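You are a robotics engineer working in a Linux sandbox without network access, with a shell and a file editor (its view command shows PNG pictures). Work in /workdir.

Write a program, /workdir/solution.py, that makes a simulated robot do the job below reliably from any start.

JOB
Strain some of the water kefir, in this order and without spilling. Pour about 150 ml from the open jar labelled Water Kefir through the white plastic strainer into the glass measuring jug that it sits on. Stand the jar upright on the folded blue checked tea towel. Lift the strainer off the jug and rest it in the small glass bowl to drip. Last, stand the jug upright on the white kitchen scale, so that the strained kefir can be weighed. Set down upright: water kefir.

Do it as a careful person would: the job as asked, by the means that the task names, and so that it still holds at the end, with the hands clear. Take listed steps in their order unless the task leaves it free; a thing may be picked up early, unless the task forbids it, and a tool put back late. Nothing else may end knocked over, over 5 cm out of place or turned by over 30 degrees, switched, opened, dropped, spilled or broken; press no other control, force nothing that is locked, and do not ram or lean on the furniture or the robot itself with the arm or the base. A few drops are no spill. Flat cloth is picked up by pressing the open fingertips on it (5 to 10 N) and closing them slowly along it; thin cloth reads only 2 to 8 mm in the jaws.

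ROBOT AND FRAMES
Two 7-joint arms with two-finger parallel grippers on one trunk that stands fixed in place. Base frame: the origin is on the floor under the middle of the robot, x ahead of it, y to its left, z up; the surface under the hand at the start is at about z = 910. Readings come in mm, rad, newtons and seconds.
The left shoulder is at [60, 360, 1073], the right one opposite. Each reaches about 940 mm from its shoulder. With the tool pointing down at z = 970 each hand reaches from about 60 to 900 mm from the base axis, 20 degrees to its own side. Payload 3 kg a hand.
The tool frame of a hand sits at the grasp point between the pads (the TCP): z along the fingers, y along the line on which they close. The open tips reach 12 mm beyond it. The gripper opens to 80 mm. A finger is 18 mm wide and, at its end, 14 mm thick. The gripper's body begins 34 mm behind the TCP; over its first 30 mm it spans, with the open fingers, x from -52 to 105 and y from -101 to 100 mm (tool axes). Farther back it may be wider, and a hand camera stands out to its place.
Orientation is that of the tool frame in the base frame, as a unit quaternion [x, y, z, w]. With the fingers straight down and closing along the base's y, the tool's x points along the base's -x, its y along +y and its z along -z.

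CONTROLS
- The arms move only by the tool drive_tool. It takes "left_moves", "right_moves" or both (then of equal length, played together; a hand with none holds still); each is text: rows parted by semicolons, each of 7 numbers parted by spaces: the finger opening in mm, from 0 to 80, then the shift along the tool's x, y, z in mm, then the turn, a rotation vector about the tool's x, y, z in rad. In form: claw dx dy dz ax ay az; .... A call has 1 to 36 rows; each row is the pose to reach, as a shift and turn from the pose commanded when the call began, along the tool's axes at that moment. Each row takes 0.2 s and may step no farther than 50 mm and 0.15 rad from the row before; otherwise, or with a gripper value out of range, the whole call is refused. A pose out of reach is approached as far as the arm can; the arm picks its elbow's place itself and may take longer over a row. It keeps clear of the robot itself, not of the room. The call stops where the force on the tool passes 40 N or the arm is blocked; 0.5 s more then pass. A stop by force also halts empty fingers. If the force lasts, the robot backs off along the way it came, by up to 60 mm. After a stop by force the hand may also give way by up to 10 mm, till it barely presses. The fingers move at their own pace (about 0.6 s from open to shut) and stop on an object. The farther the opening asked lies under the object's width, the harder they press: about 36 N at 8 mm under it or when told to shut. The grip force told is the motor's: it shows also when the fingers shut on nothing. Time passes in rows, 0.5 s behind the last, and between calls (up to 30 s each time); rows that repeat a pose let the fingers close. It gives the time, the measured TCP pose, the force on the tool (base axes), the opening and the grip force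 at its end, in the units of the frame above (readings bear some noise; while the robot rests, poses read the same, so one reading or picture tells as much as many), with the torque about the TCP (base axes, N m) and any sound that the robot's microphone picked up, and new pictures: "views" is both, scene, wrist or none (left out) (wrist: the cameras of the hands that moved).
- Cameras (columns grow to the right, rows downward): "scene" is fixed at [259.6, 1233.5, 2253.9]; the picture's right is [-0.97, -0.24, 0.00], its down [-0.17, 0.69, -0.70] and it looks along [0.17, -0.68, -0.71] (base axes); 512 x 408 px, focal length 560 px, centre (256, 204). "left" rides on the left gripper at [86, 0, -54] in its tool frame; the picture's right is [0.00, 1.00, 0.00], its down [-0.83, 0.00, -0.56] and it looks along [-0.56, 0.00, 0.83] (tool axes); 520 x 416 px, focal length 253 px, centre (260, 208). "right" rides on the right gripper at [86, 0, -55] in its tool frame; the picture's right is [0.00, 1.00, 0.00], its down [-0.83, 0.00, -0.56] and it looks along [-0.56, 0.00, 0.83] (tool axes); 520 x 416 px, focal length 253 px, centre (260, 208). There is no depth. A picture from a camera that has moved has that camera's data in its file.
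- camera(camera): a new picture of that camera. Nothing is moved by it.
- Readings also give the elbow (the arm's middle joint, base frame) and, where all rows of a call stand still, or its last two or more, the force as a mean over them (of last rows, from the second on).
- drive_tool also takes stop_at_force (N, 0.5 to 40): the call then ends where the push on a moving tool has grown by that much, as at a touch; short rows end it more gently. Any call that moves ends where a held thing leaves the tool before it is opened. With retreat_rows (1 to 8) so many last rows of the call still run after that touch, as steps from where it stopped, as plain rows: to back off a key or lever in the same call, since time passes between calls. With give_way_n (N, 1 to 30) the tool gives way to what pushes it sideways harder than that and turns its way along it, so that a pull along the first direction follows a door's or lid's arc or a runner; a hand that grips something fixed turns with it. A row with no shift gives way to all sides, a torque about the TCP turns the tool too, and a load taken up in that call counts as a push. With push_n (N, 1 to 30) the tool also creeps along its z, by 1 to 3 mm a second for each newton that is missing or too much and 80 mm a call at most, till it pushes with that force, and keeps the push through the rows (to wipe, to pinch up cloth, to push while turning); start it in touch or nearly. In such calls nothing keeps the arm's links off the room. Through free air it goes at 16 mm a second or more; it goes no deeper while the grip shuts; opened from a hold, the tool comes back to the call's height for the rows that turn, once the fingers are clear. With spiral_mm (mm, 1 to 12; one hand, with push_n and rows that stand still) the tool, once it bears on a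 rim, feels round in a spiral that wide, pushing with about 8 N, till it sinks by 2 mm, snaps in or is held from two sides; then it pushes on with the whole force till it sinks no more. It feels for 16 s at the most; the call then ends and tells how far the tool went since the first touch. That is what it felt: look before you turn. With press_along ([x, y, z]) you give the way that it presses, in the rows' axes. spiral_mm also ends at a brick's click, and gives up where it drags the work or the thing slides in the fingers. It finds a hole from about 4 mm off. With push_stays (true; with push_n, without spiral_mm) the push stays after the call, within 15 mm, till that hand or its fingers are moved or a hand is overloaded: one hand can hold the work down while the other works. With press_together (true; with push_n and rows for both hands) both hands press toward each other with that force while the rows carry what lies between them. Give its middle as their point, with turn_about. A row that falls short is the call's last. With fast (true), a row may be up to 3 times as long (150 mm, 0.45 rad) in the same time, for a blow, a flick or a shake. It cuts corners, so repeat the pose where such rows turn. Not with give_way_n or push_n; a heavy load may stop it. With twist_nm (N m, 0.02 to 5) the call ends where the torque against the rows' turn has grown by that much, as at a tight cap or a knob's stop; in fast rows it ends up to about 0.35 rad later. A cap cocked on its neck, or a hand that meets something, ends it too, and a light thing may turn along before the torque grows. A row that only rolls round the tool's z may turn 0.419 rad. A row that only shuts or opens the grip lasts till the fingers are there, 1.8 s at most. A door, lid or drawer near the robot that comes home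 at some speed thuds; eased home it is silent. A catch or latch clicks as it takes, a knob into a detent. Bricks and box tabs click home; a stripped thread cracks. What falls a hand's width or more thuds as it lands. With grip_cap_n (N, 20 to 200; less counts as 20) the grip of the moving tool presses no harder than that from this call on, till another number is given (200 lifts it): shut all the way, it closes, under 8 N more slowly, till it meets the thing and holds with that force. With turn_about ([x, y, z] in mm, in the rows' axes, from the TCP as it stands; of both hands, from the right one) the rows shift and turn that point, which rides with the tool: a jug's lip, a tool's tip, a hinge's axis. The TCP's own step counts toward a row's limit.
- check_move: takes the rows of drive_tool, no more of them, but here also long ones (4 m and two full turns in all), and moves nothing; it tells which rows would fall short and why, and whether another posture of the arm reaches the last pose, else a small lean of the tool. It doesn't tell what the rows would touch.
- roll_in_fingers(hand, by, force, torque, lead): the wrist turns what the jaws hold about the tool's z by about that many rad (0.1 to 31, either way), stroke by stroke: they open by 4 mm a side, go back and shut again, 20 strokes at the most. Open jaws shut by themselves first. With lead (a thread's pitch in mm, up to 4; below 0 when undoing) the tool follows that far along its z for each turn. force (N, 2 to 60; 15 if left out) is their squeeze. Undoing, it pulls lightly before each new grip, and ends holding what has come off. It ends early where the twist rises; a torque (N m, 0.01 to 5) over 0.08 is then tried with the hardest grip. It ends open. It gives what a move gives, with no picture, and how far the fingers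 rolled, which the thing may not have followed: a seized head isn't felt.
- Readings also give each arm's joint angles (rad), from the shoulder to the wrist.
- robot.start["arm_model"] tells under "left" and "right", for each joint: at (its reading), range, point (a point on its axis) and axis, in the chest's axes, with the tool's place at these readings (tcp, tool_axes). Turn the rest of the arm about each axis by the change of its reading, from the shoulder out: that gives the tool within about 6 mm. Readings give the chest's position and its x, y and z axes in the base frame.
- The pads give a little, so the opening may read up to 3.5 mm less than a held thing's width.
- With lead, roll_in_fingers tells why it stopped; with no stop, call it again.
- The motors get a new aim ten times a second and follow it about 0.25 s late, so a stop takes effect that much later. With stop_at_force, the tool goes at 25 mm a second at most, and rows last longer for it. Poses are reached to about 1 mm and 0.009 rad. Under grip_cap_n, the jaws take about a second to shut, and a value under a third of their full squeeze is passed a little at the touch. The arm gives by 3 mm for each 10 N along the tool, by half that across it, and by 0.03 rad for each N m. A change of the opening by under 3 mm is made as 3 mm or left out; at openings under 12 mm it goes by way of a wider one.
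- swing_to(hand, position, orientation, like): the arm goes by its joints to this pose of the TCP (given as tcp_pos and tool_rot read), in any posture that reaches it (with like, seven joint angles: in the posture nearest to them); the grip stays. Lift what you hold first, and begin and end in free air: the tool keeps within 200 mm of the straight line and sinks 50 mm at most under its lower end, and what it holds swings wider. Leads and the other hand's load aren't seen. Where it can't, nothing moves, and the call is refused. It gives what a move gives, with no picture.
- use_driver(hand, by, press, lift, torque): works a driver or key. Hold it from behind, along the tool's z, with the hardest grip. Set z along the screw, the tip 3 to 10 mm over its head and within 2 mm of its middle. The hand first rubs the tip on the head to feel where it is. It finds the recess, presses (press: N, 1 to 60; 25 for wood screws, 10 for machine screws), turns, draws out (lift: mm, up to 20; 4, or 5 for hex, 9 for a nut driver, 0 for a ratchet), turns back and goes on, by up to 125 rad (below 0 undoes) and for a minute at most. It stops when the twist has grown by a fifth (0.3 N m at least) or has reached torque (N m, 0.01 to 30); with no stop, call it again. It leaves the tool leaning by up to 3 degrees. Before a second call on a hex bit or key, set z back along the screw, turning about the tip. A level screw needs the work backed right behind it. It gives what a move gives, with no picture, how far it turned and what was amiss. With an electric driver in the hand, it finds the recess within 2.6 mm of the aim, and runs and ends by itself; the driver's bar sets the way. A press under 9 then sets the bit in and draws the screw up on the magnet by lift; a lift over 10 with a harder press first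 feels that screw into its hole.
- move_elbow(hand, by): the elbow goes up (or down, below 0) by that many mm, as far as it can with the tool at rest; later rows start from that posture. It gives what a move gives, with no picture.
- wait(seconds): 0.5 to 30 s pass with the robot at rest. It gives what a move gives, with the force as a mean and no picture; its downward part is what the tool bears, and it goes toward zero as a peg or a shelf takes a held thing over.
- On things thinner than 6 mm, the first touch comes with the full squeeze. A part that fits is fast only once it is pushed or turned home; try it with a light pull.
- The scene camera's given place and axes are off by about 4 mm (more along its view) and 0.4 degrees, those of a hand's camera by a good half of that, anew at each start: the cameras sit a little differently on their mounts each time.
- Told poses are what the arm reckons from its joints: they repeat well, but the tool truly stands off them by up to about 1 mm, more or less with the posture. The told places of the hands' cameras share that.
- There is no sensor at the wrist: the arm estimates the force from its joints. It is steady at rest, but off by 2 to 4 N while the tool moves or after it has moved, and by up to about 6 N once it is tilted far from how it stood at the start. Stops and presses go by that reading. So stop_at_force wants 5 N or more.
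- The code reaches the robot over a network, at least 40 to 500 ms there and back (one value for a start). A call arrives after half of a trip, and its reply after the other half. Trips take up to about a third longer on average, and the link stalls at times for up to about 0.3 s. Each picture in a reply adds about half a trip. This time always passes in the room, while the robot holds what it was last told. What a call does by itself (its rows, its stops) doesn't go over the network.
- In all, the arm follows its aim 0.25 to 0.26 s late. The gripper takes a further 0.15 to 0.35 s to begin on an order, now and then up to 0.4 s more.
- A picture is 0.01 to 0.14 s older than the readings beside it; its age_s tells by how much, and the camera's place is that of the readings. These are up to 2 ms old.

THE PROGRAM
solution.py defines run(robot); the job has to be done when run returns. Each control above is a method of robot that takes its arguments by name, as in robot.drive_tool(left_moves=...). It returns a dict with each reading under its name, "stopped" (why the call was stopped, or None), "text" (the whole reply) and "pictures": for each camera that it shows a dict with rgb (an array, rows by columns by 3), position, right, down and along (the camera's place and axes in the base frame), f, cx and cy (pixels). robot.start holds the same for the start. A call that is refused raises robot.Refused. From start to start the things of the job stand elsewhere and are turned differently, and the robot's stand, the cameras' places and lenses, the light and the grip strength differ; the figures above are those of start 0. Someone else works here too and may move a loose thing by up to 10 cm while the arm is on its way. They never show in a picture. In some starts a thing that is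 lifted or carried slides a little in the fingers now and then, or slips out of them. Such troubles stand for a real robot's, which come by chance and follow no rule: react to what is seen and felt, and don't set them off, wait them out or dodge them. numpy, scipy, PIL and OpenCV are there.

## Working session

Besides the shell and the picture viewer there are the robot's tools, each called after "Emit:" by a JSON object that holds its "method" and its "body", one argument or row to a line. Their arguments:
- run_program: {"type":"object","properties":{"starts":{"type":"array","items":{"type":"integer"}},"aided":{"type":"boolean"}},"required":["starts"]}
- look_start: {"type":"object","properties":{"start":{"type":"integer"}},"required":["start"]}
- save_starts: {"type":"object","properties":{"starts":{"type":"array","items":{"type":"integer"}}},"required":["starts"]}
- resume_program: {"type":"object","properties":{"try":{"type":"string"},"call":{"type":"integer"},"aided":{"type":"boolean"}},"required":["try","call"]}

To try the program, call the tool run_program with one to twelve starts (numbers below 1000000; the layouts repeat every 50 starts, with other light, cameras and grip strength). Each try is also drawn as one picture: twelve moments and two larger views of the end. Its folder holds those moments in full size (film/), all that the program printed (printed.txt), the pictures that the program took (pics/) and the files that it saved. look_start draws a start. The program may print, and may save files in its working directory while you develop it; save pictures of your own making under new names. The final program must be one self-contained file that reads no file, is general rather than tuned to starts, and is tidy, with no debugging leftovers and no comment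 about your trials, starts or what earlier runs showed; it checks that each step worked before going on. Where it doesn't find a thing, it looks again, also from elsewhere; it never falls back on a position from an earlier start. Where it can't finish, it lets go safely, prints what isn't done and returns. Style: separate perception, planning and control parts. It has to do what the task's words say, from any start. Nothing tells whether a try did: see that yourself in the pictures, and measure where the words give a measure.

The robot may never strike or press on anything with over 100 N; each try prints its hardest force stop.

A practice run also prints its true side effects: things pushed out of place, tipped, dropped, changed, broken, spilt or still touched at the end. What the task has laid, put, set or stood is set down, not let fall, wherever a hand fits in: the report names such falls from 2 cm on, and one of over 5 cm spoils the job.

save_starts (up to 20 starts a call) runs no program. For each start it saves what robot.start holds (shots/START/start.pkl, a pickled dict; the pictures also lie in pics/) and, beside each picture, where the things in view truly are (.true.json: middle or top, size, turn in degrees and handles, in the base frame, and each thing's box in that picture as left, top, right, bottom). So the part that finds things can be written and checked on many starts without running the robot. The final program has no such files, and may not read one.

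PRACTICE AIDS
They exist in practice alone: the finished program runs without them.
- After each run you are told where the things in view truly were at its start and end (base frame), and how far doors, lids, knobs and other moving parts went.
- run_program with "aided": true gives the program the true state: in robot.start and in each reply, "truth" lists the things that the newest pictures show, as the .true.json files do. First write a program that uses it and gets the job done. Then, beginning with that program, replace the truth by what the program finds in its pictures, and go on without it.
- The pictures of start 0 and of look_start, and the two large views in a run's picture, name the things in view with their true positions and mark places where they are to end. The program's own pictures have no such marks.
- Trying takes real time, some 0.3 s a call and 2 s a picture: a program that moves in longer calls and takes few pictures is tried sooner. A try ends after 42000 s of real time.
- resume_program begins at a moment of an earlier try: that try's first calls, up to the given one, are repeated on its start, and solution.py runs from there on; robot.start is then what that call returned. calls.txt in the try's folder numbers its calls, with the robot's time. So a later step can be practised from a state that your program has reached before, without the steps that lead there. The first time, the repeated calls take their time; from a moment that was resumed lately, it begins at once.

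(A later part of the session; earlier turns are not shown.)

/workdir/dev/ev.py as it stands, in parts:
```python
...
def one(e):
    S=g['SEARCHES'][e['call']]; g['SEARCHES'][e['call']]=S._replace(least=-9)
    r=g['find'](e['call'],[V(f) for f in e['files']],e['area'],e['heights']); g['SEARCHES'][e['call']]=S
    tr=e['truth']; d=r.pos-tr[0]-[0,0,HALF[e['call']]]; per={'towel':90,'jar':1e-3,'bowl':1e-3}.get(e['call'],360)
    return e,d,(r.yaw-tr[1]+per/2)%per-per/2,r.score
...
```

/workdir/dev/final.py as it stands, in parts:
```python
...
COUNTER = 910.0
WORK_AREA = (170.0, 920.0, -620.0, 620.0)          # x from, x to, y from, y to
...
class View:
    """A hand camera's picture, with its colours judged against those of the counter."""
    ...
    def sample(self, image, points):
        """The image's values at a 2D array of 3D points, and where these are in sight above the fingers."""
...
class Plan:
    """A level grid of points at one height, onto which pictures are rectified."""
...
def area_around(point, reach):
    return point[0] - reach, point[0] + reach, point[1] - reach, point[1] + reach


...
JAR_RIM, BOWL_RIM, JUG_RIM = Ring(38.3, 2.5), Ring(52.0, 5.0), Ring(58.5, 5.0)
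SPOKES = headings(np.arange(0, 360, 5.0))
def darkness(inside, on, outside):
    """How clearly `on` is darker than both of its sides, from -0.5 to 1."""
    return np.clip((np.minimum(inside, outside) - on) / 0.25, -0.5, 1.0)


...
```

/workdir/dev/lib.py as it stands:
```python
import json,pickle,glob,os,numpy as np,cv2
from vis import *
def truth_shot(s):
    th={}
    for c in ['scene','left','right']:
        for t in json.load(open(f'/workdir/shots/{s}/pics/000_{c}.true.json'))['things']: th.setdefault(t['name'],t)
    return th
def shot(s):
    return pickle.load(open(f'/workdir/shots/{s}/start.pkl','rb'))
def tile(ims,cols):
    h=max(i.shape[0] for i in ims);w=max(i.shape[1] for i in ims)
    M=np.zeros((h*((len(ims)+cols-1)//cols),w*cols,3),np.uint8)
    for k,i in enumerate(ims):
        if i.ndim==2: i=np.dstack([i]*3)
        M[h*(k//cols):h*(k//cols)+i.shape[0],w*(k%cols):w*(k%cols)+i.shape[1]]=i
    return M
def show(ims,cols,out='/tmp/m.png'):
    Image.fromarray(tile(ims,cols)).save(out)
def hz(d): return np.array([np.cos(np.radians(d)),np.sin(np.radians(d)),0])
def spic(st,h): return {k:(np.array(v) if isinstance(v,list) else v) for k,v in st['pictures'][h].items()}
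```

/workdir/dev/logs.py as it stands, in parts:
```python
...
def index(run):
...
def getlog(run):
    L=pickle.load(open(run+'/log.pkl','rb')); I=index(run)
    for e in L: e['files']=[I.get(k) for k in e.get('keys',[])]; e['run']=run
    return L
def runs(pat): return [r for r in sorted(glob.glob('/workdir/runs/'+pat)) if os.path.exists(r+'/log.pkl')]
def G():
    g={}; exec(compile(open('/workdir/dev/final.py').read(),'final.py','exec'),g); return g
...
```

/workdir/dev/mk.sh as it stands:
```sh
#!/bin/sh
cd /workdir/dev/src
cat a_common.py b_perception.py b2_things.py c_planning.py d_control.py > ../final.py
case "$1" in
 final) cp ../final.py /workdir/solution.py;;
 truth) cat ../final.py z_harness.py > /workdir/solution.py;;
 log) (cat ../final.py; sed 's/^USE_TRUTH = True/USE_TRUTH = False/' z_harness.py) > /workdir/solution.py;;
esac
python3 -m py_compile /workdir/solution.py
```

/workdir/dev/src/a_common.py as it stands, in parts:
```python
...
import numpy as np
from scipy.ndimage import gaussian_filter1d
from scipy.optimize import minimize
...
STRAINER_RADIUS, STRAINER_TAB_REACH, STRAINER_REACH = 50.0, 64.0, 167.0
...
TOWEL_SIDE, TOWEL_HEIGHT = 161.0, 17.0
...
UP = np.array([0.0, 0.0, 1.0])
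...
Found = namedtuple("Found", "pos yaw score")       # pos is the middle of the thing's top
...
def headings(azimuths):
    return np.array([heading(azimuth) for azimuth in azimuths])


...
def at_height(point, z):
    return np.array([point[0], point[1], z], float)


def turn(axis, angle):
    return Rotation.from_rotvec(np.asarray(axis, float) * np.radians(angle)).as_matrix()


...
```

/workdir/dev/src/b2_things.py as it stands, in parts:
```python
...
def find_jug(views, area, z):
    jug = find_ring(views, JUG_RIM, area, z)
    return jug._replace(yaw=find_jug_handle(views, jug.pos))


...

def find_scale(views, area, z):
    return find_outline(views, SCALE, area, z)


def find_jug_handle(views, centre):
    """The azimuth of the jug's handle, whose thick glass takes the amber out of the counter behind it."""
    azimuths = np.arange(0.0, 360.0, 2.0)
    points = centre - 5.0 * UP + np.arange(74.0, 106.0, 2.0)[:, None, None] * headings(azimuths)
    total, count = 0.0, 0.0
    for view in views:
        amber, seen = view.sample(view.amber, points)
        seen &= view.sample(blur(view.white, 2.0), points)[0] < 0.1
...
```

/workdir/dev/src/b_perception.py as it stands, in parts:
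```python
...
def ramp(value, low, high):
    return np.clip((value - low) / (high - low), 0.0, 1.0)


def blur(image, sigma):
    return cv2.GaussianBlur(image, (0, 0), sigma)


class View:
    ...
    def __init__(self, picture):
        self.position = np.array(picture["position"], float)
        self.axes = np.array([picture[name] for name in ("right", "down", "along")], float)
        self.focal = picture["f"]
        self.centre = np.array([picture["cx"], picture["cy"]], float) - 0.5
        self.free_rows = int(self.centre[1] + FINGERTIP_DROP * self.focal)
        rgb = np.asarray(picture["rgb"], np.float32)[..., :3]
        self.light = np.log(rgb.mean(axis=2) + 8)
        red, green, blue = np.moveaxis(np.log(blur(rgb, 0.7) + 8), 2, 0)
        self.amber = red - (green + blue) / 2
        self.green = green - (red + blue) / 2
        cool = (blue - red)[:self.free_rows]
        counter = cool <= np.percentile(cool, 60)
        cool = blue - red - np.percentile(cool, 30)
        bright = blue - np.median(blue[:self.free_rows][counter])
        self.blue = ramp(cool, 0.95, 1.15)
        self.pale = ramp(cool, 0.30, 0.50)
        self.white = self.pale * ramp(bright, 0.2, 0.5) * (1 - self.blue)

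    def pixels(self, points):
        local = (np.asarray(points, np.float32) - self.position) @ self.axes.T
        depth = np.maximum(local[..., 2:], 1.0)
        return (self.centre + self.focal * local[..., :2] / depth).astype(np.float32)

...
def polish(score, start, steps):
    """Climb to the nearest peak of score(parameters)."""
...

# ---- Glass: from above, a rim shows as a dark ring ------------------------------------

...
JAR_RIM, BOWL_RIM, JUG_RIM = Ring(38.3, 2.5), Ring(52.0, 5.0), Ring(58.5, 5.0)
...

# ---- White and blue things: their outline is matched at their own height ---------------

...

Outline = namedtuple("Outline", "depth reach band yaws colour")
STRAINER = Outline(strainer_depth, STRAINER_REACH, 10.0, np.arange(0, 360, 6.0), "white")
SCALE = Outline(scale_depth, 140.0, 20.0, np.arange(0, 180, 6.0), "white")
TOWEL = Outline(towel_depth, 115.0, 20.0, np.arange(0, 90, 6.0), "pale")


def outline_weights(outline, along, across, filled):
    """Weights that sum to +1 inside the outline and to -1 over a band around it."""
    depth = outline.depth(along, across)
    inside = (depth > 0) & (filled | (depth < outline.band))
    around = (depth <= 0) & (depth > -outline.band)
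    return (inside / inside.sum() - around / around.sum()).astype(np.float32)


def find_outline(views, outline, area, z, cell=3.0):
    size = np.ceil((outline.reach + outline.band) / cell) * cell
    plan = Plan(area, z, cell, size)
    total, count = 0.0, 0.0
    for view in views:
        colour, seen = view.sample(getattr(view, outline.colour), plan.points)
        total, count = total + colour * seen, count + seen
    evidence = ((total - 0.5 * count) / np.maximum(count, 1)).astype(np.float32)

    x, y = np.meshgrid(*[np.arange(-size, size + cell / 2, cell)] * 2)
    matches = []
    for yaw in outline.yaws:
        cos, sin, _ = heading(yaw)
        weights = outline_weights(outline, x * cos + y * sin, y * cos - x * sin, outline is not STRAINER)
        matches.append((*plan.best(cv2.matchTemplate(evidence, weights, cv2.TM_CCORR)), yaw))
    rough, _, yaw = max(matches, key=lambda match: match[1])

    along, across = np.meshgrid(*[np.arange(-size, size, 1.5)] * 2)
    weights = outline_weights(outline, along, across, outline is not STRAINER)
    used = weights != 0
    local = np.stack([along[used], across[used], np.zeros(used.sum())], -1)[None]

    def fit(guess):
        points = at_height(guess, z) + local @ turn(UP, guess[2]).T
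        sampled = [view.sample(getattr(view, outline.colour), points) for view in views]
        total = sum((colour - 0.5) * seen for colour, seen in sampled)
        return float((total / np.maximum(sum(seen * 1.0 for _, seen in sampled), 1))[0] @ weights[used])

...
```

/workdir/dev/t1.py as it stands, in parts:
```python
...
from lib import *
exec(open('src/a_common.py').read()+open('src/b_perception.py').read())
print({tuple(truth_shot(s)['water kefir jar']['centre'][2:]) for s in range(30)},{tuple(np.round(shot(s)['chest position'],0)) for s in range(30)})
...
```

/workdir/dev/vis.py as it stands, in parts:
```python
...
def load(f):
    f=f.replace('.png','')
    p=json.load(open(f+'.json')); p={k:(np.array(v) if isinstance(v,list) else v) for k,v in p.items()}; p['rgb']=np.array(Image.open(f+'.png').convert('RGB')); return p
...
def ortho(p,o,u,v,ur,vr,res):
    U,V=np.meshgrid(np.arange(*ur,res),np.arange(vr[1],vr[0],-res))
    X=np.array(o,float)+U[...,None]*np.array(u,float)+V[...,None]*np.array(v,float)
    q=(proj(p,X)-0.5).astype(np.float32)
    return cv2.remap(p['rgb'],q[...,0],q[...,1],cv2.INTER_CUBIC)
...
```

View /tmp/m.png

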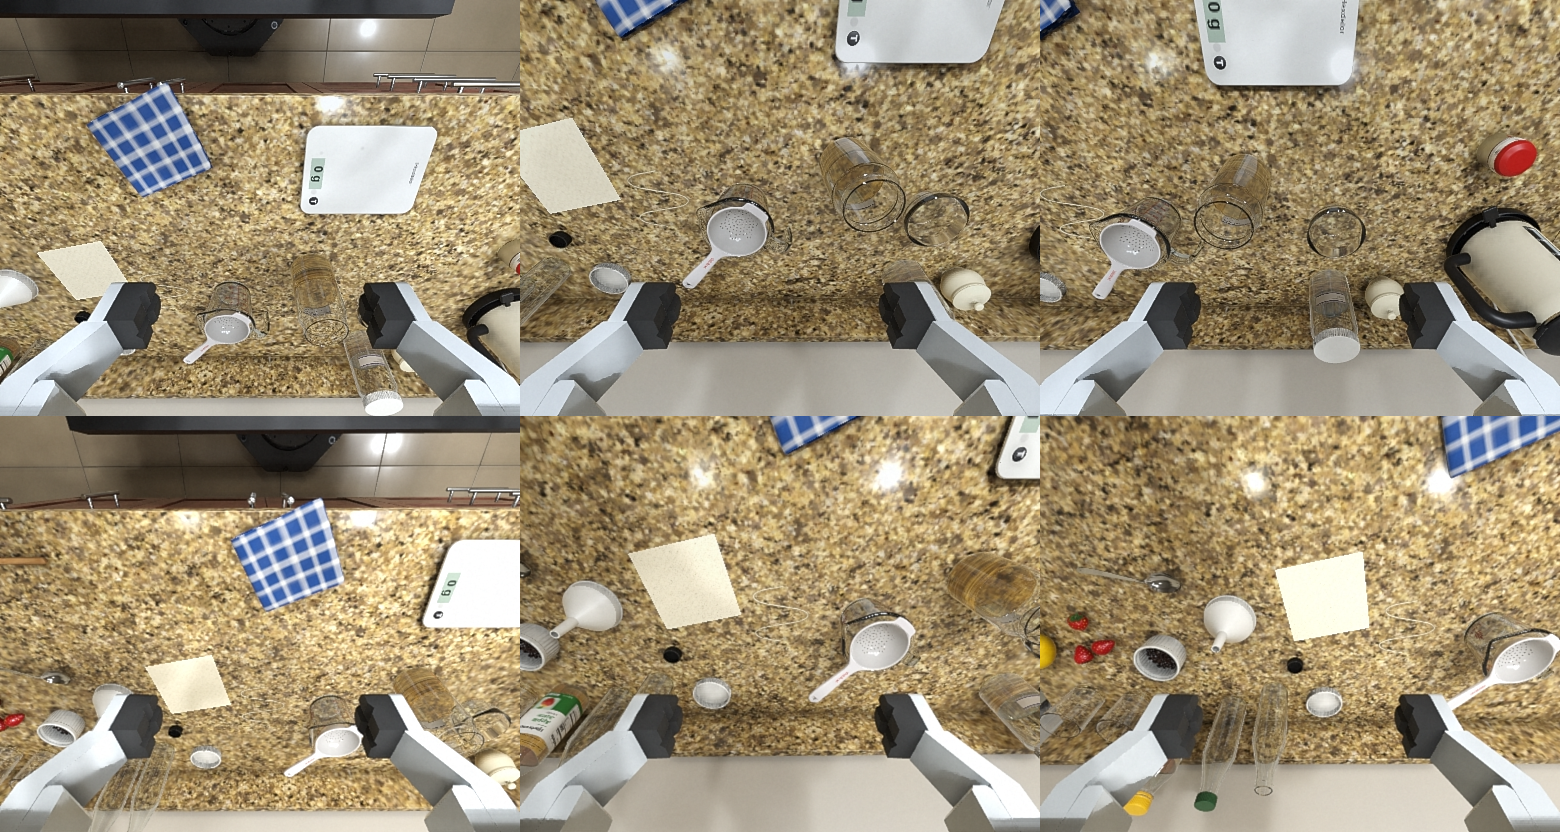

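```bash
cd /workdir/dev; export OMP_NUM_THREADS=1; cat > t14.py <<'E'
import sys
from logs import *
from lib import *
g=G()
ims=[]
for pat in sys.argv[1:]:
    r=runs(pat)[0]
    e=[e for e in getlog(r) if e['call']=='jar' and e['by']=='survey'][0]
    c=e['truth'][0]
    for f in e['files'][:3]:
        p=load(f); v=g['View'](p)
        rgb=p['rgb'].astype(np.float32)
        L=np.log(cv2.GaussianBlur(rgb,(0,0),4)+8)
        a=L[...,0]-L[...,2]; a-=np.median(a[:v.free_rows])
        im=np.clip(128+a*300,0,255).astype(np.uint8)
        ims.append(np.hstack([cv2.resize(p['rgb'],None,fx=.5,fy=.5),np.dstack([cv2.resize(im,None,fx=.5,fy=.5)]*3)]))
show(ims,3)
E
python3 t14.py 016_start2 016_start24 016_start3 016_start5 015_start0
```

```text
(no output)
```

View /tmp/m.png

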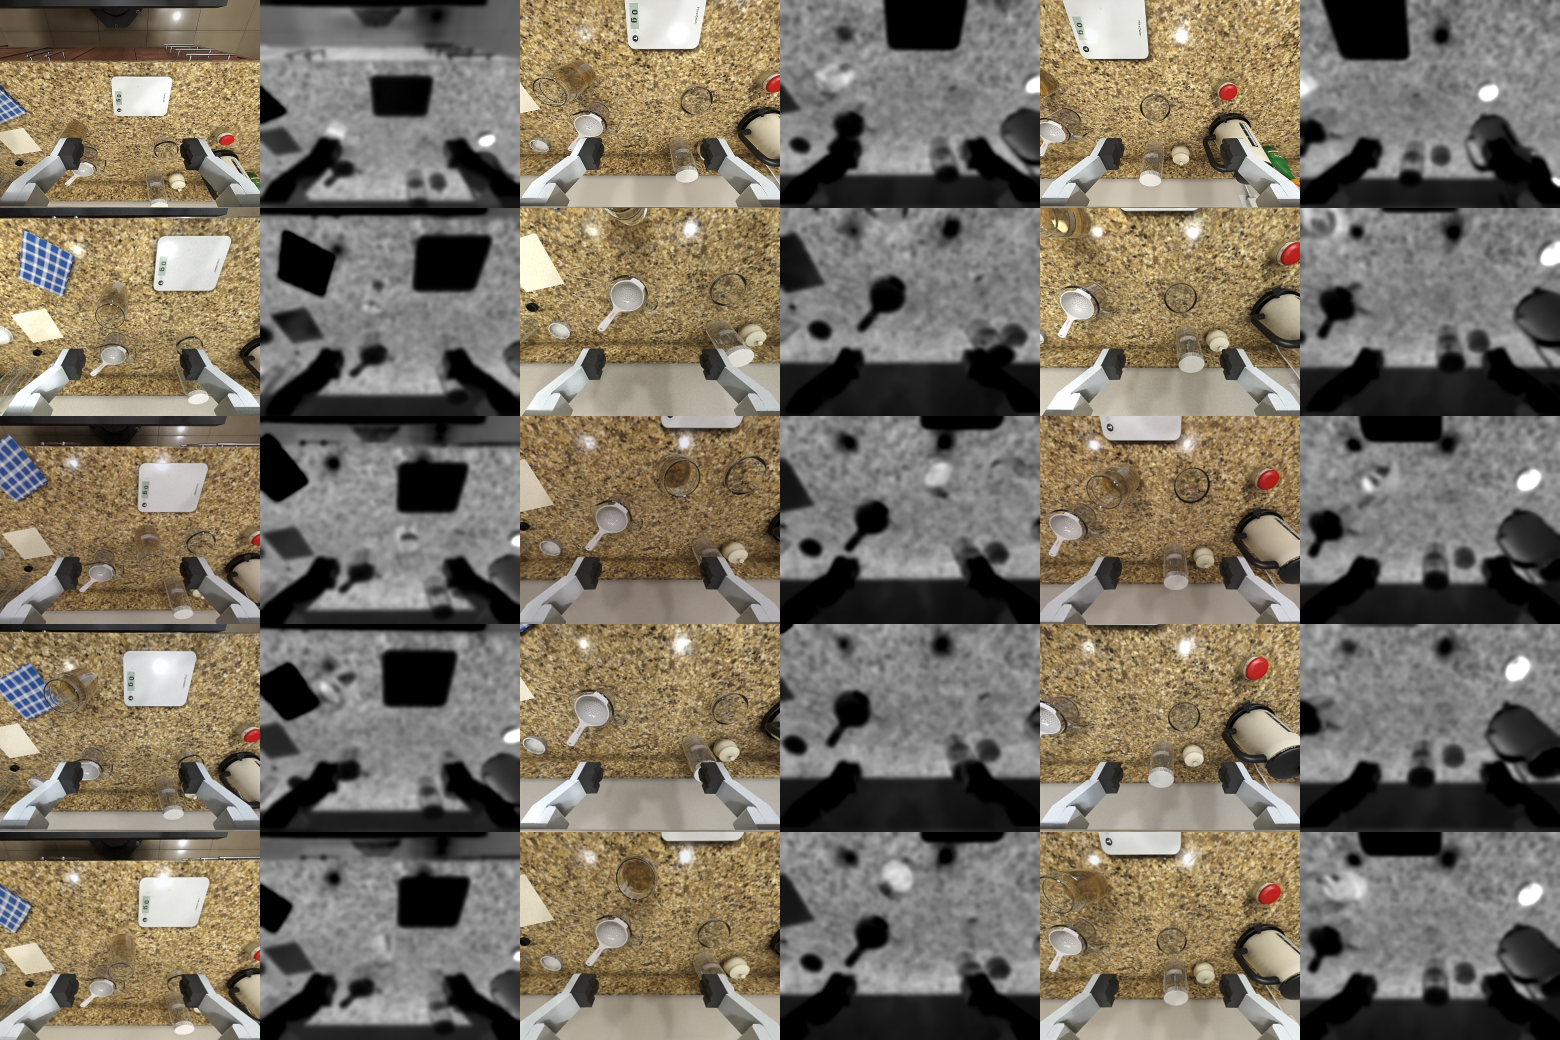

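```bash
cd /workdir/dev; export OMP_NUM_THREADS=1; cat > t15.py <<'E'
import sys,time
from logs import *
from lib import *
g=G(); globals().update({k:v for k,v in g.items() if not k.startswith('__') and k not in('blur',)})
def per_view(view,ring,plan):
    reach = int((ring.radius + ring.half_width) / plan.cell) + 2
    shape = np.array(plan.points.shape[:2]) - 2 * reach
    def window(image, offset):
        column, row = reach + np.round(offset[:2] / plan.cell).astype(int)
        return image[row:row + shape[0], column:column + shape[1]]
    total, weight = np.zeros(shape, np.float32), np.zeros(shape, np.float32)
    light, seen = view.sample(view.light, plan.points)
    light = g['blur'](light, 0.2 * ring.half_width / plan.cell + 0.2); seen=seen.astype(np.float32)
    for spoke in SPOKES:
        sides = [window(light, spoke * (ring.radius + k * ring.half_width)) for k in (-1, 0, 1)]
        trust = window(seen, spoke * ring.radius)
        total += trust * darkness(*sides); weight += trust
    return total/len(SPOKES),weight/len(SPOKES),plan.points[reach:-reach,reach:-reach]
for r in runs('01[4567]*'):
  for name,ring,z in(('jar',JAR_RIM,1078),('bowl',BOWL_RIM,969)):
    es=[e for e in getlog(r) if e['call']==name and e.get('by')=='survey']
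    if not es or not es[0]['truth']: continue
    e=es[0]; c=e['truth'][0]
    plan=Plan(area_around(c,8),z,ring.half_width/2.5,ring.radius+10)
    s=''
    for f in e['files']:
        v=View(load(f)); t,w,P=per_view(v,ring,plan)
        i=np.unravel_index(np.argmax(t+w*1e-3),t.shape); ray=v.position-P[i]; 
        s+=' | %4.2f %3.1f %2.0f° %2.0f,%2.0f'%(t[i],w[i],np.degrees(np.arccos(ray[2]/np.linalg.norm(ray))),*(P[i][:2]-c[:2])) if w.max()>0.2 else ' | '+' '*18
    print(r[14:].replace('start','').ljust(6),name[:3],s)
E
python3 t15.py | sort -k2,2 -s
```

```text
015_0  bow  |                    | 0.45 1.0 39° -2, 0 | 0.50 1.0 33° -4, 2 |                    | 0.30 0.5 53°  2,-4 |                   
015_1  bow  |                    | 0.46 1.0 42° -4,-8 | 0.52 1.0 38° -6,-4 |                    | 0.37 0.7 54° -2,-8 |                   
016_2  bow  |                    | 0.43 1.0 35° -4, 2 | 0.54 1.0 33° -6, 6 |                    | 0.47 1.0 49° -6,-2 |                   
016_3  bow  | 0.45 1.0 48° -4,-4 | 0.41 1.0 37°  0,-4 | 0.93 1.0 18°  0, 0 | 0.17 0.5 58° -6,-10 |                    |                   
016_5  bow  | 0.36 0.4 52° -8,-4 | 0.45 1.0 38° -2,-4 | 0.68 1.0 27° -2, 0 | 0.20 0.2 59° -2,-6 |                    |                   
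016_7  bow  | 0.26 0.3 53° -4,-8 | 0.49 1.0 41°  2,-8 | 0.70 1.0 29°  2,-2 |                    |                    |                   
015_0  jar  | 0.30 0.4 47°  3,-0 | 0.37 1.0  9° -0,-0 | 0.45 0.8 43° -0,-1 | 0.34 0.3 53°  5, 4 | 0.96 1.0 37°  4, 3 |                   
015_1  jar  | 0.43 0.5 56°  2,-8 | 0.04 0.2 47°  4,-1 |                    | 0.09 0.5 46°  3, 2 | 0.38 1.0 12°  4, 2 | 0.61 1.0 31°  4, 1
016_2  jar  |                    | 0.79 1.0 45° -2, 5 |                    |                    | 0.47 1.0 26° -0, 2 | 0.60 1.0 44° -0, 5
016_3  jar  | 0.01 0.2 49° -9,-5 | 0.77 1.0 19°  1, 1 | 0.64 1.0 32°  2,-1 | 0.01 0.1 57° -2,-4 | 0.24 0.3 48°  1,-3 |                   
016_5  jar  | 0.62 1.0 32° -1, 2 |                    |                    | 0.66 1.0 24°  2, 1 |                    |                   
016_7  jar  |                    | 0.57 1.0 24°  5,-1 | 0.71 1.0 32°  5,-0 |                    | 0.23 0.3 50°  2,-7 |                   
015_12 bow  | 0.49 0.8 44° -6,-2 | 0.85 1.0 23°  0, 0 | 0.94 1.0 21°  0, 2 | 0.48 1.0 52° -10,-10 | 0.41 0.7 44° -2,-8 |                   
016_10 bow  |                    | 0.42 1.0 44° -6,-6 | 0.48 1.0 37° -6,-2 |                    | 0.07 0.2 56° -8,-10 |                   
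016_11 bow  |                    | 0.54 1.0 29° -2, 0 | 0.51 1.0 38° -2, 4 |                    | 0.48 1.0 41° -6,-4 | 0.34 0.4 54° -6,-6
016_17 bow  | 0.31 0.3 54° -8,-6 | 0.39 1.0 44° -4,-8 | 0.52 1.0 30° -4,-4 |                    |                    |                   
016_24 bow  | 0.45 0.5 51° -6,-2 | 0.52 1.0 37°  0,-2 | 0.78 1.0 25°  0, 2 | 0.33 0.5 58° -10,-6 |                    |                   
015_12 jar  |                    | 0.63 0.9 42° -0, 1 |                    | 0.01 0.2 49° -9, 3 | 0.88 1.0 14° -1, 1 | 0.66 1.0 40° -1,-0
016_10 jar  |                    | 0.89 1.0 36° -0, 1 | 0.88 1.0 38°  1,-2 |                    | 0.19 0.3 54° -2,-1 |                   
016_11 jar  | 0.73 1.0 49°  1,-0 |                    |                    | 0.74 1.0 30° -1, 3 |                    | 0.19 0.2 34° -1, 2
016_17 jar  | 0.33 0.4 52°  3,-3 | 0.90 1.0 38° -0,-4 |                    | 0.37 0.4 46°  3,-1 | 0.76 1.0  9°  4,-0 | 0.61 0.8 42°  5,-0
016_24 jar  | 0.88 1.0 34°  2, 3 | 0.13 0.2 19°  2, 2 | 0.00 0.0 44°  4, 8 | 0.46 1.0 42° -2, 2 | 0.08 0.1 36° -2, 4 |                   
```

```bash
cd /workdir/dev; export OMP_NUM_THREADS=1; cat > t16.py <<'E'
import sys
from logs import *
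from lib import *
name,by,z,R=sys.argv[1],sys.argv[2],float(sys.argv[3]),float(sys.argv[4])
ims=[]
for r in [x for p in sys.argv[5:] for x in runs(p)]:
    es=[e for e in getlog(r) if e['call']==name and e.get('by') in by.split(',') and e['truth']]
    for e in es:
        c=e['truth'][0]; zz=z+(18 if name=='jug' and c[2]>968 else 0)
        im=ortho(load(e['files'][0]),[c[0],c[1],zz],[0,1,0],[-1,0,0],(-R,R),(-R,R),R/110).copy()
        cv2.putText(im,r[14:].replace('start','')+' '+e['by'][:4],(2,10),0,.4,(255,0,255)); ims.append(im)
show(ims,7)
E
python3 t16.py jug locate,confirm 1006 120 '015*' '016_start1*' 016_start2 016_start3 016_start5
```

```text
(no output)
```

View /tmp/m.png

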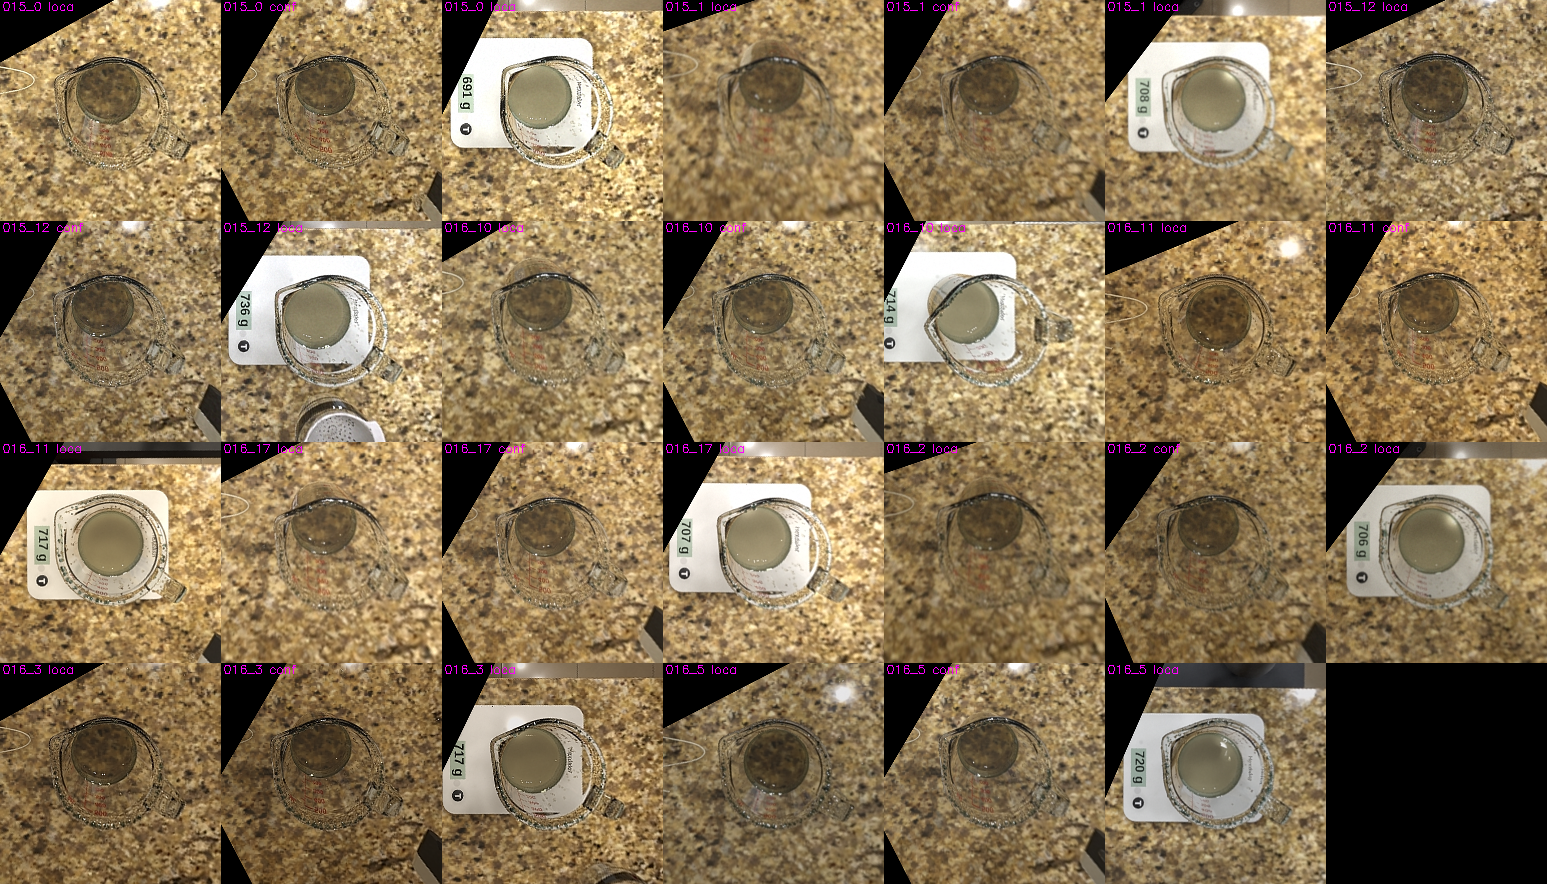

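```bash
cd /workdir/dev; export OMP_NUM_THREADS=1; cp -r src /tmp/src_bak_0250; python3 - <<'E'
import re
p='src/b_perception.py'; s=open(p).read()
a=s.index('# ---- Glass: from above'); b=s.index('# ---- White and blue things')
new='''# ---- Glass: from above, a rim shows as a dark ring and the kefir as a dark disc ---------

def dark_line(inside, on, outside):
    """How clearly `on` is darker than both of its sides, from -0.5 to 1."""
    return np.clip((np.minimum(inside, outside) - on) / 0.25, -0.5, 1.0)


def dark_inside(inside, _, outside):
    return np.clip((outside - inside) / 0.3, -1.0, 1.0)


Ring = namedtuple("Ring", "radius half_width drop contrast")   # it lies `drop` under the thing's top
JAR_RIM = Ring(38.3, 2.5, 0.0, dark_line)
BOWL_RIM = Ring(52.0, 5.0, 6.0, dark_line)
KEFIR_IN_JUG = Ring(46.0, 5.0, 67.0, dark_inside)
SPOKES = headings(np.arange(0, 360, 5.0))
VIEWS_DIFFER = 3.5                                 # by so much two views may put one thing apart


def ring_scores(view, ring, plan):
    """How well the ring shows about each point of the plan, but for a border."""
    reach = int((ring.radius + ring.half_width) / plan.cell) + 2
    shape = np.array(plan.points.shape[:2]) - 2 * reach

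    def window(image, offset):
        column, row = reach + np.round(offset[:2] / plan.cell).astype(int)
        return image[row:row + shape[0], column:column + shape[1]]

    light, seen = view.sample(view.light, plan.points)
    light = blur(light, 0.2 * ring.half_width / plan.cell + 0.2)
    total = np.zeros(shape, np.float32)
    for spoke in SPOKES:
        sides = [window(light, spoke * (ring.radius + k * ring.half_width)) for k in (-1, 0, 1)]
        total += window(seen, spoke * ring.radius) * ring.contrast(*sides)
    return total / len(SPOKES)


def find_ring(views, ring, area, z):
    """Two views have to agree, as a wider ring lower down would look the same in one."""
    plan = Plan(area, z - ring.drop, ring.half_width / 2.5, ring.radius + 10)
    scores = np.array([ring_scores(view, ring, plan) for view in views])
    slack = 2 * int(round(VIEWS_DIFFER / plan.cell)) + 1
    agreed = np.sort(maximum_filter(scores, (1, slack, slack)), axis=0)[-2:].min(axis=0)
    rough, score = plan.best(agreed + 0.01 * scores.sum(axis=0))
    radii = ring.radius + ring.half_width * np.array([-1.0, 0.0, 1.0])
    dense = headings(np.arange(0, 360, 2.0))

    def fit(guess):
        points = at_height(guess, rough[2]) + (radii + guess[2])[:, None, None] * dense
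        sampled = [view.sample(view.light, points) for view in views]
        return sum(np.mean(ring.contrast(*(light / 2)) * seen.all(axis=0)) for light, seen in sampled)

    best, _ = polish(fit, [rough[0], rough[1], 0.0], [0.8, 0.8, 0.5])
    return Found(at_height(best, z), 0.0, score)


'''
s=s[:a]+new+s[b:]
s=s.replace('''Outline = namedtuple("Outline", "depth reach band yaws colour")
STRAINER = Outline(strainer_depth, STRAINER_REACH, 10.0, np.arange(0, 360, 6.0), "white")
SCALE = Outline(scale_depth, 140.0, 20.0, np.arange(0, 180, 6.0), "white")
TOWEL = Outline(towel_depth, 115.0, 20.0, np.arange(0, 90, 6.0), "pale")''','''Outline = namedtuple("Outline", "depth reach band drop yaws colour")
STRAINER = Outline(strainer_depth, STRAINER_REACH, 10.0, 0.0, np.arange(0, 360, 6.0), "white")
SCALE = Outline(scale_depth, 140.0, 20.0, 0.0, np.arange(0, 180, 6.0), "white")
TOWEL = Outline(towel_depth, 115.0, 20.0, TOWEL_HEIGHT / 2, np.arange(0, 90, 6.0), "checked")''')
s=s.replace('plan = Plan(area, z, cell, size)','plan = Plan(area, z - outline.drop, cell, size)').replace('points = at_height(guess, z) + local','points = at_height(guess, rough[2]) + local')
s=s.replace('''        self.blue = ramp(cool, 0.95, 1.15)
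        self.pale = ramp(cool, 0.30, 0.50)
        self.white = self.pale * ramp(bright, 0.2, 0.5) * (1 - self.blue)
''','''        pale, blue = ramp(cool, 0.30, 0.50), ramp(cool, 0.95, 1.15)
        self.white = pale * ramp(bright, 0.2, 0.5) * (1 - blue)
        self.checked = pale * ramp(blur(blue, 6.0), 0.05, 0.2)
''').replace('        self.green = green - (red + blue) / 2\n','')
open(p,'w').write(s)
p='src/a_common.py'; s=open(p).read()
s=s.replace('import gaussian_filter1d','import gaussian_filter1d, maximum_filter'); open(p,'w').write(s)
p='src/b2_things.py'; s=open(p).read()
s=s.replace('find_ring(views, JUG_RIM, area, z)','find_ring(views, KEFIR_IN_JUG, area, z)')
s=s.replace('''def find_scale(views, area, z):
    return find_outline(views, SCALE, area, z)
''','''def find_scale(views, area, z):
    """The scale, its yaw pointing away from the end that has the display and the key."""
    scale = find_outline(views, SCALE, area, z)
    end = np.mgrid[72:98:2.0, -30:60:2.0, 0:1].reshape(3, -1).T[None] * [-1.0, -1.0, 0.0]

    def marks(yaw):
        sampled = [view.sample(view.light, scale.pos + end @ turn(UP, yaw).T) for view in views]
        return max((light[seen].std() for light, seen in sampled if seen.all()), default=0.0)

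    return scale._replace(yaw=max((scale.yaw, scale.yaw + 180.0), key=marks))
''')
open(p,'w').write(s)
E
./mk.sh truth; time python3 ev.py all '01[56]*'
```

```text
bowl locate 11 bias [0.8 0.5] err 1.7/4.3 yaw -0..0 score 0.30/0.67 badz 0 []
bowl survey 11 bias [0.5 1. ] err 1.8/5.6 yaw -0..0 score 0.34/0.43 badz 0 []
bowl watch 11 bias [ 0.  -0.8] err 3.9/10.9 yaw -0..0 score 0.11/0.37 badz 0 [('015_1', 279, 10)]
jar locate 26 bias [-0.6  0.7] err 2.6/116.0 yaw -0..0 score 0.03/0.81 badz 1 [('016_11', 100, 115)]
jar survey 11 bias [1.3 0.6] err 2.9/10.5 yaw -0..0 score 0.41/0.63 badz 0 []
jug confirm 11 bias [0.1 3.9] err 5.3/8.8 yaw -2..4 score 0.66/0.75 badz 0 []
jug locate 22 bias [-0.9  3.1] err 4.4/9.9 yaw -2..137 score 0.60/0.72 badz 2 [('016_3', 239, 9)]
scale survey 11 bias [ 0.2 -0.2] err 2.4/5.4 yaw -0..1 score 0.70/0.90 badz 0 []
scale watch 11 bias [1.4 0.8] err 2.9/6.9 yaw -1..0 score 0.24/0.31 badz 0 []
strainer confirm 15 bias [-1.1  2.7] err 4.2/7.3 yaw -1..1 score 0.41/0.60 badz 0 []
strainer locate 43 bias [-0.4  2.9] err 4.6/7.0 yaw -1..1 score 0.63/0.78 badz 0 []
strainer survey 11 bias [-3.3  2.6] err 4.0/9.4 yaw -2..0 score 0.32/0.62 badz 0 []
towel survey 11 bias [1.1 2.6] err 4.8/8.1 yaw -1..1 score 0.83/0.85 badz 0 []
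towel watch 11 bias [-5.9  3.8] err 7.9/35.4 yaw -45..8 score 0.01/0.14 badz 0 [('015_0', 105, 20), ('016_11', 243, 35), ('016_2', 144, 12), ('016_3', 143, 17), ('016_5', 211, 35)]
real	0m41.556s
user	1m17.676s
sys	0m2.570s
```

```bash
cd /workdir/dev; export OMP_NUM_THREADS=1; cat > t17.py <<'E'
import sys
from logs import *
from lib import *
name,by=sys.argv[1:3]; sc=float(sys.argv[3])
ims=[]
for r in [x for p in sys.argv[4:] for x in runs(p)]:
    es=[e for e in getlog(r) if (e['call']==name and e.get('by') in by.split(',')) or (name=='note' and e.get('what') in by.split(','))]
    for e in es[:1]:
        im=cv2.resize(load(e['files'][0])['rgb'],None,fx=sc,fy=sc,interpolation=cv2.INTER_AREA)
        cv2.putText(im,r[14:].replace('start','')+' '+e.get('by',e.get('what')),(2,10),0,.4,(255,0,255)); ims.append(im)
show(ims,int(3/sc))
E
python3 t17.py towel watch 0.75 '01[56]*'
```

```text
(no output)
```

View /tmp/m.png

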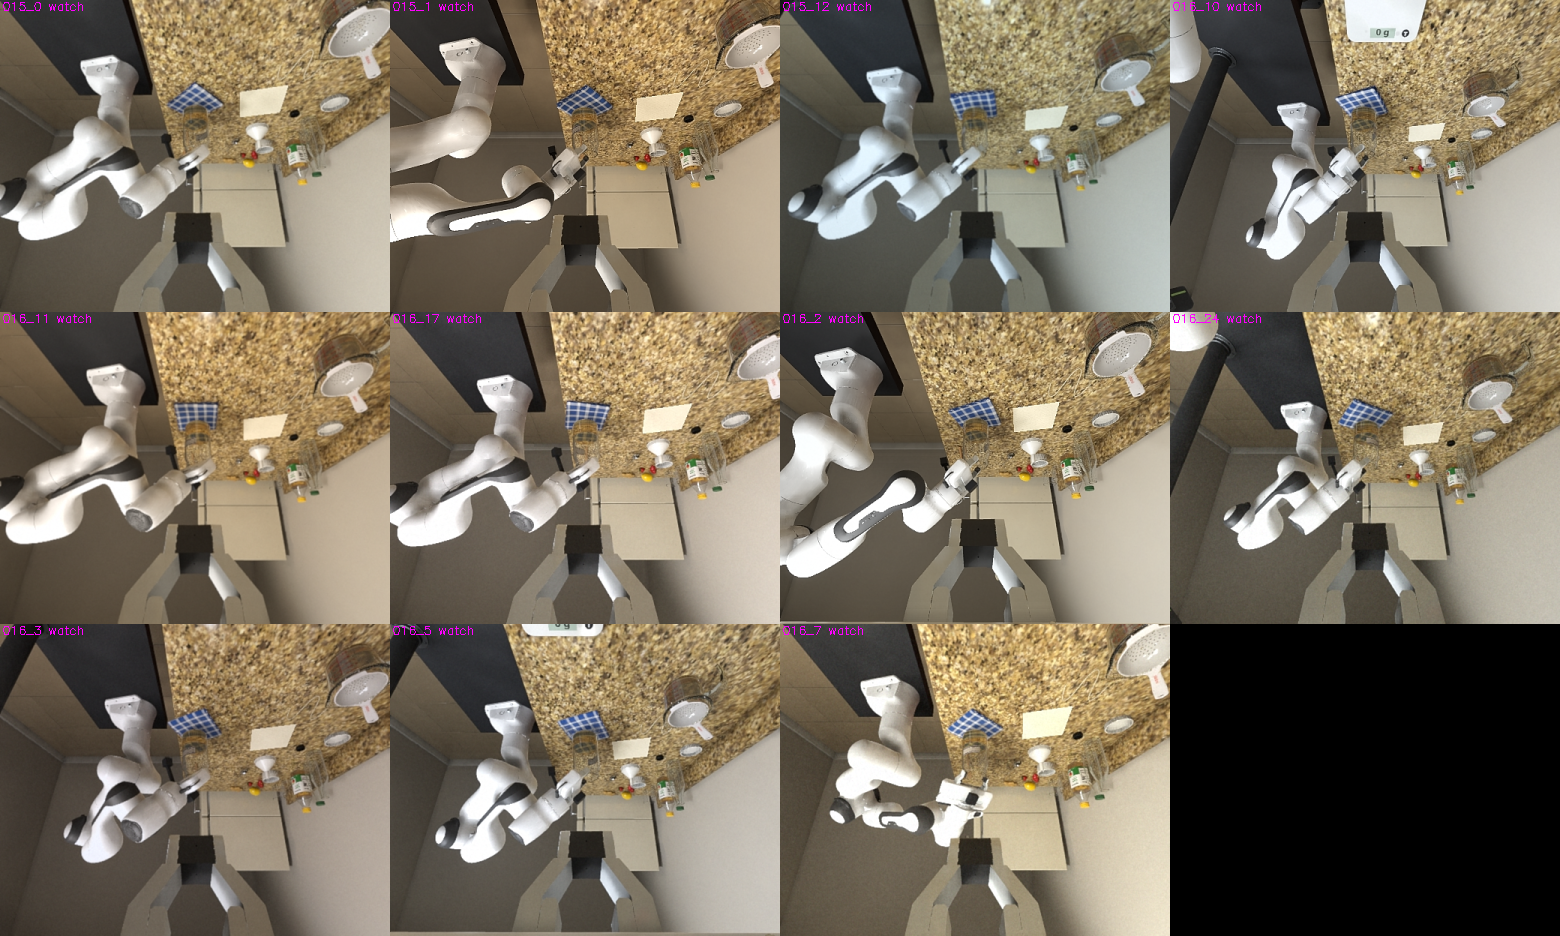

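```bash
cd /workdir/dev; export OMP_NUM_THREADS=1; cat > t18.py <<'E'
from logs import *
from lib import *
g=G(); V=g['View']; Plan=g['Plan']; turn=g['turn']; UP=g['UP']
fl=Plan(g['WORK_AREA'],910,10.).points
def ref(p,v):
    r,gr,b=np.moveaxis(np.log(cv2.GaussianBlur(p['rgb'].astype(np.float32),(0,0),0.7)+8),2,0)
    c,s=v.sample(b-r,fl); bl=v.sample(b,fl)[0]
    m=np.percentile(c[s],40); return b-r-m,b-np.median(bl[s&(c<np.percentile(c[s],70))]),m,np.percentile((b-r)[:v.free_rows],30)
for name,half,z in(('towel',(65,65),927),('scale',(55,65),928),('strainer',(35,35),1013)):
  for by in('survey','watch','locate','confirm'):
    out=[]
    for r in runs('01[56]*'):
        for e in getlog(r):
            if e['call']==name and e['by']==by and e['truth']:
                c,y=e['truth']; zz=z if name!='strainer' else c[2]+17
                P=np.mgrid[-half[0]:half[0]:3.,-half[1]:half[1]:3.,0:1].reshape(3,-1).T[None]@turn(UP,y).T+[c[0],c[1],zz]
                for f in e['files']:
                    p=load(f); v=V(p); cool,br,m,m0=ref(p,v); a,s=v.sample(cool,P)
                    if s.all(): out.append([*np.percentile(a,[10,50,90]),np.mean(a),*np.percentile(v.sample(br,P)[0],[10,50]),m,m-m0])
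    if out: o=np.array(out); print(name,by,len(o),'\n',np.round(np.percentile(o,[0,10,50,90,100],axis=0),2))
E
python3 t18.py
```

```text
towel survey 14 
 [[ 0.53  0.73  1.31  0.84  0.24  0.42 -0.7   0.01]
 [ 0.53  0.76  1.35  0.87  0.28  0.46 -0.62  0.01]
 [ 0.56  0.79  1.44  0.92  0.36  0.54 -0.51  0.02]
 [ 0.57  0.83  1.49  0.95  0.41  0.59 -0.44  0.03]
 [ 0.59  0.87  1.52  0.99  0.43  0.63 -0.41  0.04]]
towel watch 11 
 [[-0.29  0.53  0.97  0.39 -0.59  0.11 -0.59 -0.06]
 [-0.28  0.56  0.98  0.43 -0.53  0.13 -0.58 -0.06]
 [-0.22  0.59  1.01  0.47 -0.49  0.16 -0.48 -0.05]
 [-0.2   0.63  1.08  0.5  -0.39  0.31 -0.4  -0.03]
 [-0.1   0.65  1.1   0.51 -0.34  0.31 -0.34 -0.03]]
scale survey 19 
 [[ 0.38  0.42  0.43  0.41  0.74  0.77 -0.62  0.01]
 [ 0.43  0.44  0.44  0.44  0.77  0.78 -0.6   0.01]
 [ 0.47  0.47  0.48  0.47  0.83  0.86 -0.51  0.02]
 [ 0.49  0.49  0.51  0.5   0.88  0.91 -0.43  0.03]
 [ 0.5   0.53  0.55  0.53  0.91  0.95 -0.33  0.03]]
scale watch 11 
 [[ 0.06  0.17  0.36  0.2  -0.52 -0.17 -0.58 -0.  ]
 [ 0.07  0.19  0.39  0.21 -0.43 -0.1  -0.57 -0.  ]
 [ 0.1   0.22  0.41  0.25 -0.35 -0.06 -0.47  0.  ]
 [ 0.12  0.24  0.44  0.26 -0.3  -0.   -0.38  0.02]
 [ 0.13  0.25  0.45  0.27 -0.26  0.07 -0.33  0.02]]
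strainer survey 34 
 [[ 0.4   0.44  0.45  0.44  0.31  0.61 -0.74  0.02]
 [ 0.42  0.45  0.46  0.44  0.38  0.64 -0.66  0.02]
 [ 0.43  0.47  0.48  0.46  0.45  0.69 -0.53  0.03]
 [ 0.44  0.48  0.5   0.47  0.54  0.75 -0.45  0.04]
 [ 0.46  0.49  0.5   0.48  0.59  0.78 -0.36  0.05]]
strainer locate 86 
 [[ 0.38  0.42  0.44  0.42  0.26  0.51 -0.75  0.02]
 [ 0.4   0.44  0.46  0.43  0.31  0.59 -0.63  0.03]
 [ 0.42  0.46  0.48  0.45  0.39  0.65 -0.55  0.04]
 [ 0.44  0.47  0.49  0.46  0.46  0.75 -0.48  0.05]
 [ 0.45  0.5   0.52  0.49  0.52  0.8  -0.37  0.05]]
strainer confirm 5 
 [[ 0.31  0.38  0.39  0.37  0.09  0.33 -0.61  0.06]
 [ 0.33  0.39  0.41  0.38  0.13  0.34 -0.58  0.06]
 [ 0.38  0.43  0.44  0.42  0.2   0.42 -0.53  0.07]
 [ 0.4   0.44  0.46  0.43  0.3   0.59 -0.4   0.07]
 [ 0.4   0.44  0.47  0.43  0.31  0.59 -0.33  0.08]]
```

```bash
cd /workdir/dev; export OMP_NUM_THREADS=1; python3 - <<'E'
p='src/b_perception.py'; s=open(p).read()
a=s.index("        cool = (blue - red)[:self.free_rows]"); b=s.index("    def pixels(self")
s=s[:a]+'''        counter = Plan(WORK_AREA, COUNTER, 10.0).points
        cools, seen = self.sample(blue - red, counter)
        bare = seen & (cools <= np.percentile(cools[seen], 70))
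        cool = blue - red - np.median(cools[bare])
        bright = blue - np.median(self.sample(blue, counter)[0][bare])
        pale, deep_blue = ramp(cool, 0.2, 0.38), ramp(cool, 0.7, 0.9)
        self.white = pale * ramp(bright, 0.1, 0.4) * (1 - deep_blue)
        self.checked = pale * ramp(blur(deep_blue, 6.0), 0.05, 0.2)

'''+s[b:]
s=s.replace('''def outline_weights(outline, along, across, filled):
    """Weights that sum to +1 inside the outline and to -1 over a band around it."""
    depth = outline.depth(along, across)
    inside = (depth > 0) & (filled | (depth < outline.band))''','''def outline_weights(outline, along, across):
    """Weights that sum to +1 over a band inside the outline and to -1 over one around it."""
    depth = outline.depth(along, across)
    inside = (depth > 0) & (depth < outline.band)''').replace(', outline is not STRAINER)',')')
open(p,'w').write(s)
E
./mk.sh truth; time python3 ev.py towel,scale,strainer '01[56]*'
```

```text
scale survey 11 bias [-0.4 -0.2] err 2.3/5.0 yaw -0..1 score 0.85/0.88 badz 0 []
scale watch 11 bias [1.  0.3] err 2.4/5.4 yaw -1..0 score 0.65/0.71 badz 0 []
strainer confirm 15 bias [-0.6  2.6] err 3.9/8.0 yaw -1..1 score 0.48/0.65 badz 0 []
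strainer locate 43 bias [-0.3  2.8] err 3.9/7.5 yaw -1..1 score 0.77/0.85 badz 0 []
strainer survey 11 bias [-2.7  2.6] err 3.8/8.9 yaw -2..-0 score 0.37/0.68 badz 0 []
towel survey 11 bias [0.8 2.7] err 3.6/7.3 yaw -1..1 score 0.80/0.84 badz 0 []
towel watch 11 bias [-1.9  1.5] err 4.8/9.9 yaw -2..0 score 0.43/0.59 badz 0 [('016_2', 144, 9)]
real	0m19.433s
user	0m36.063s
sys	0m1.474s
```

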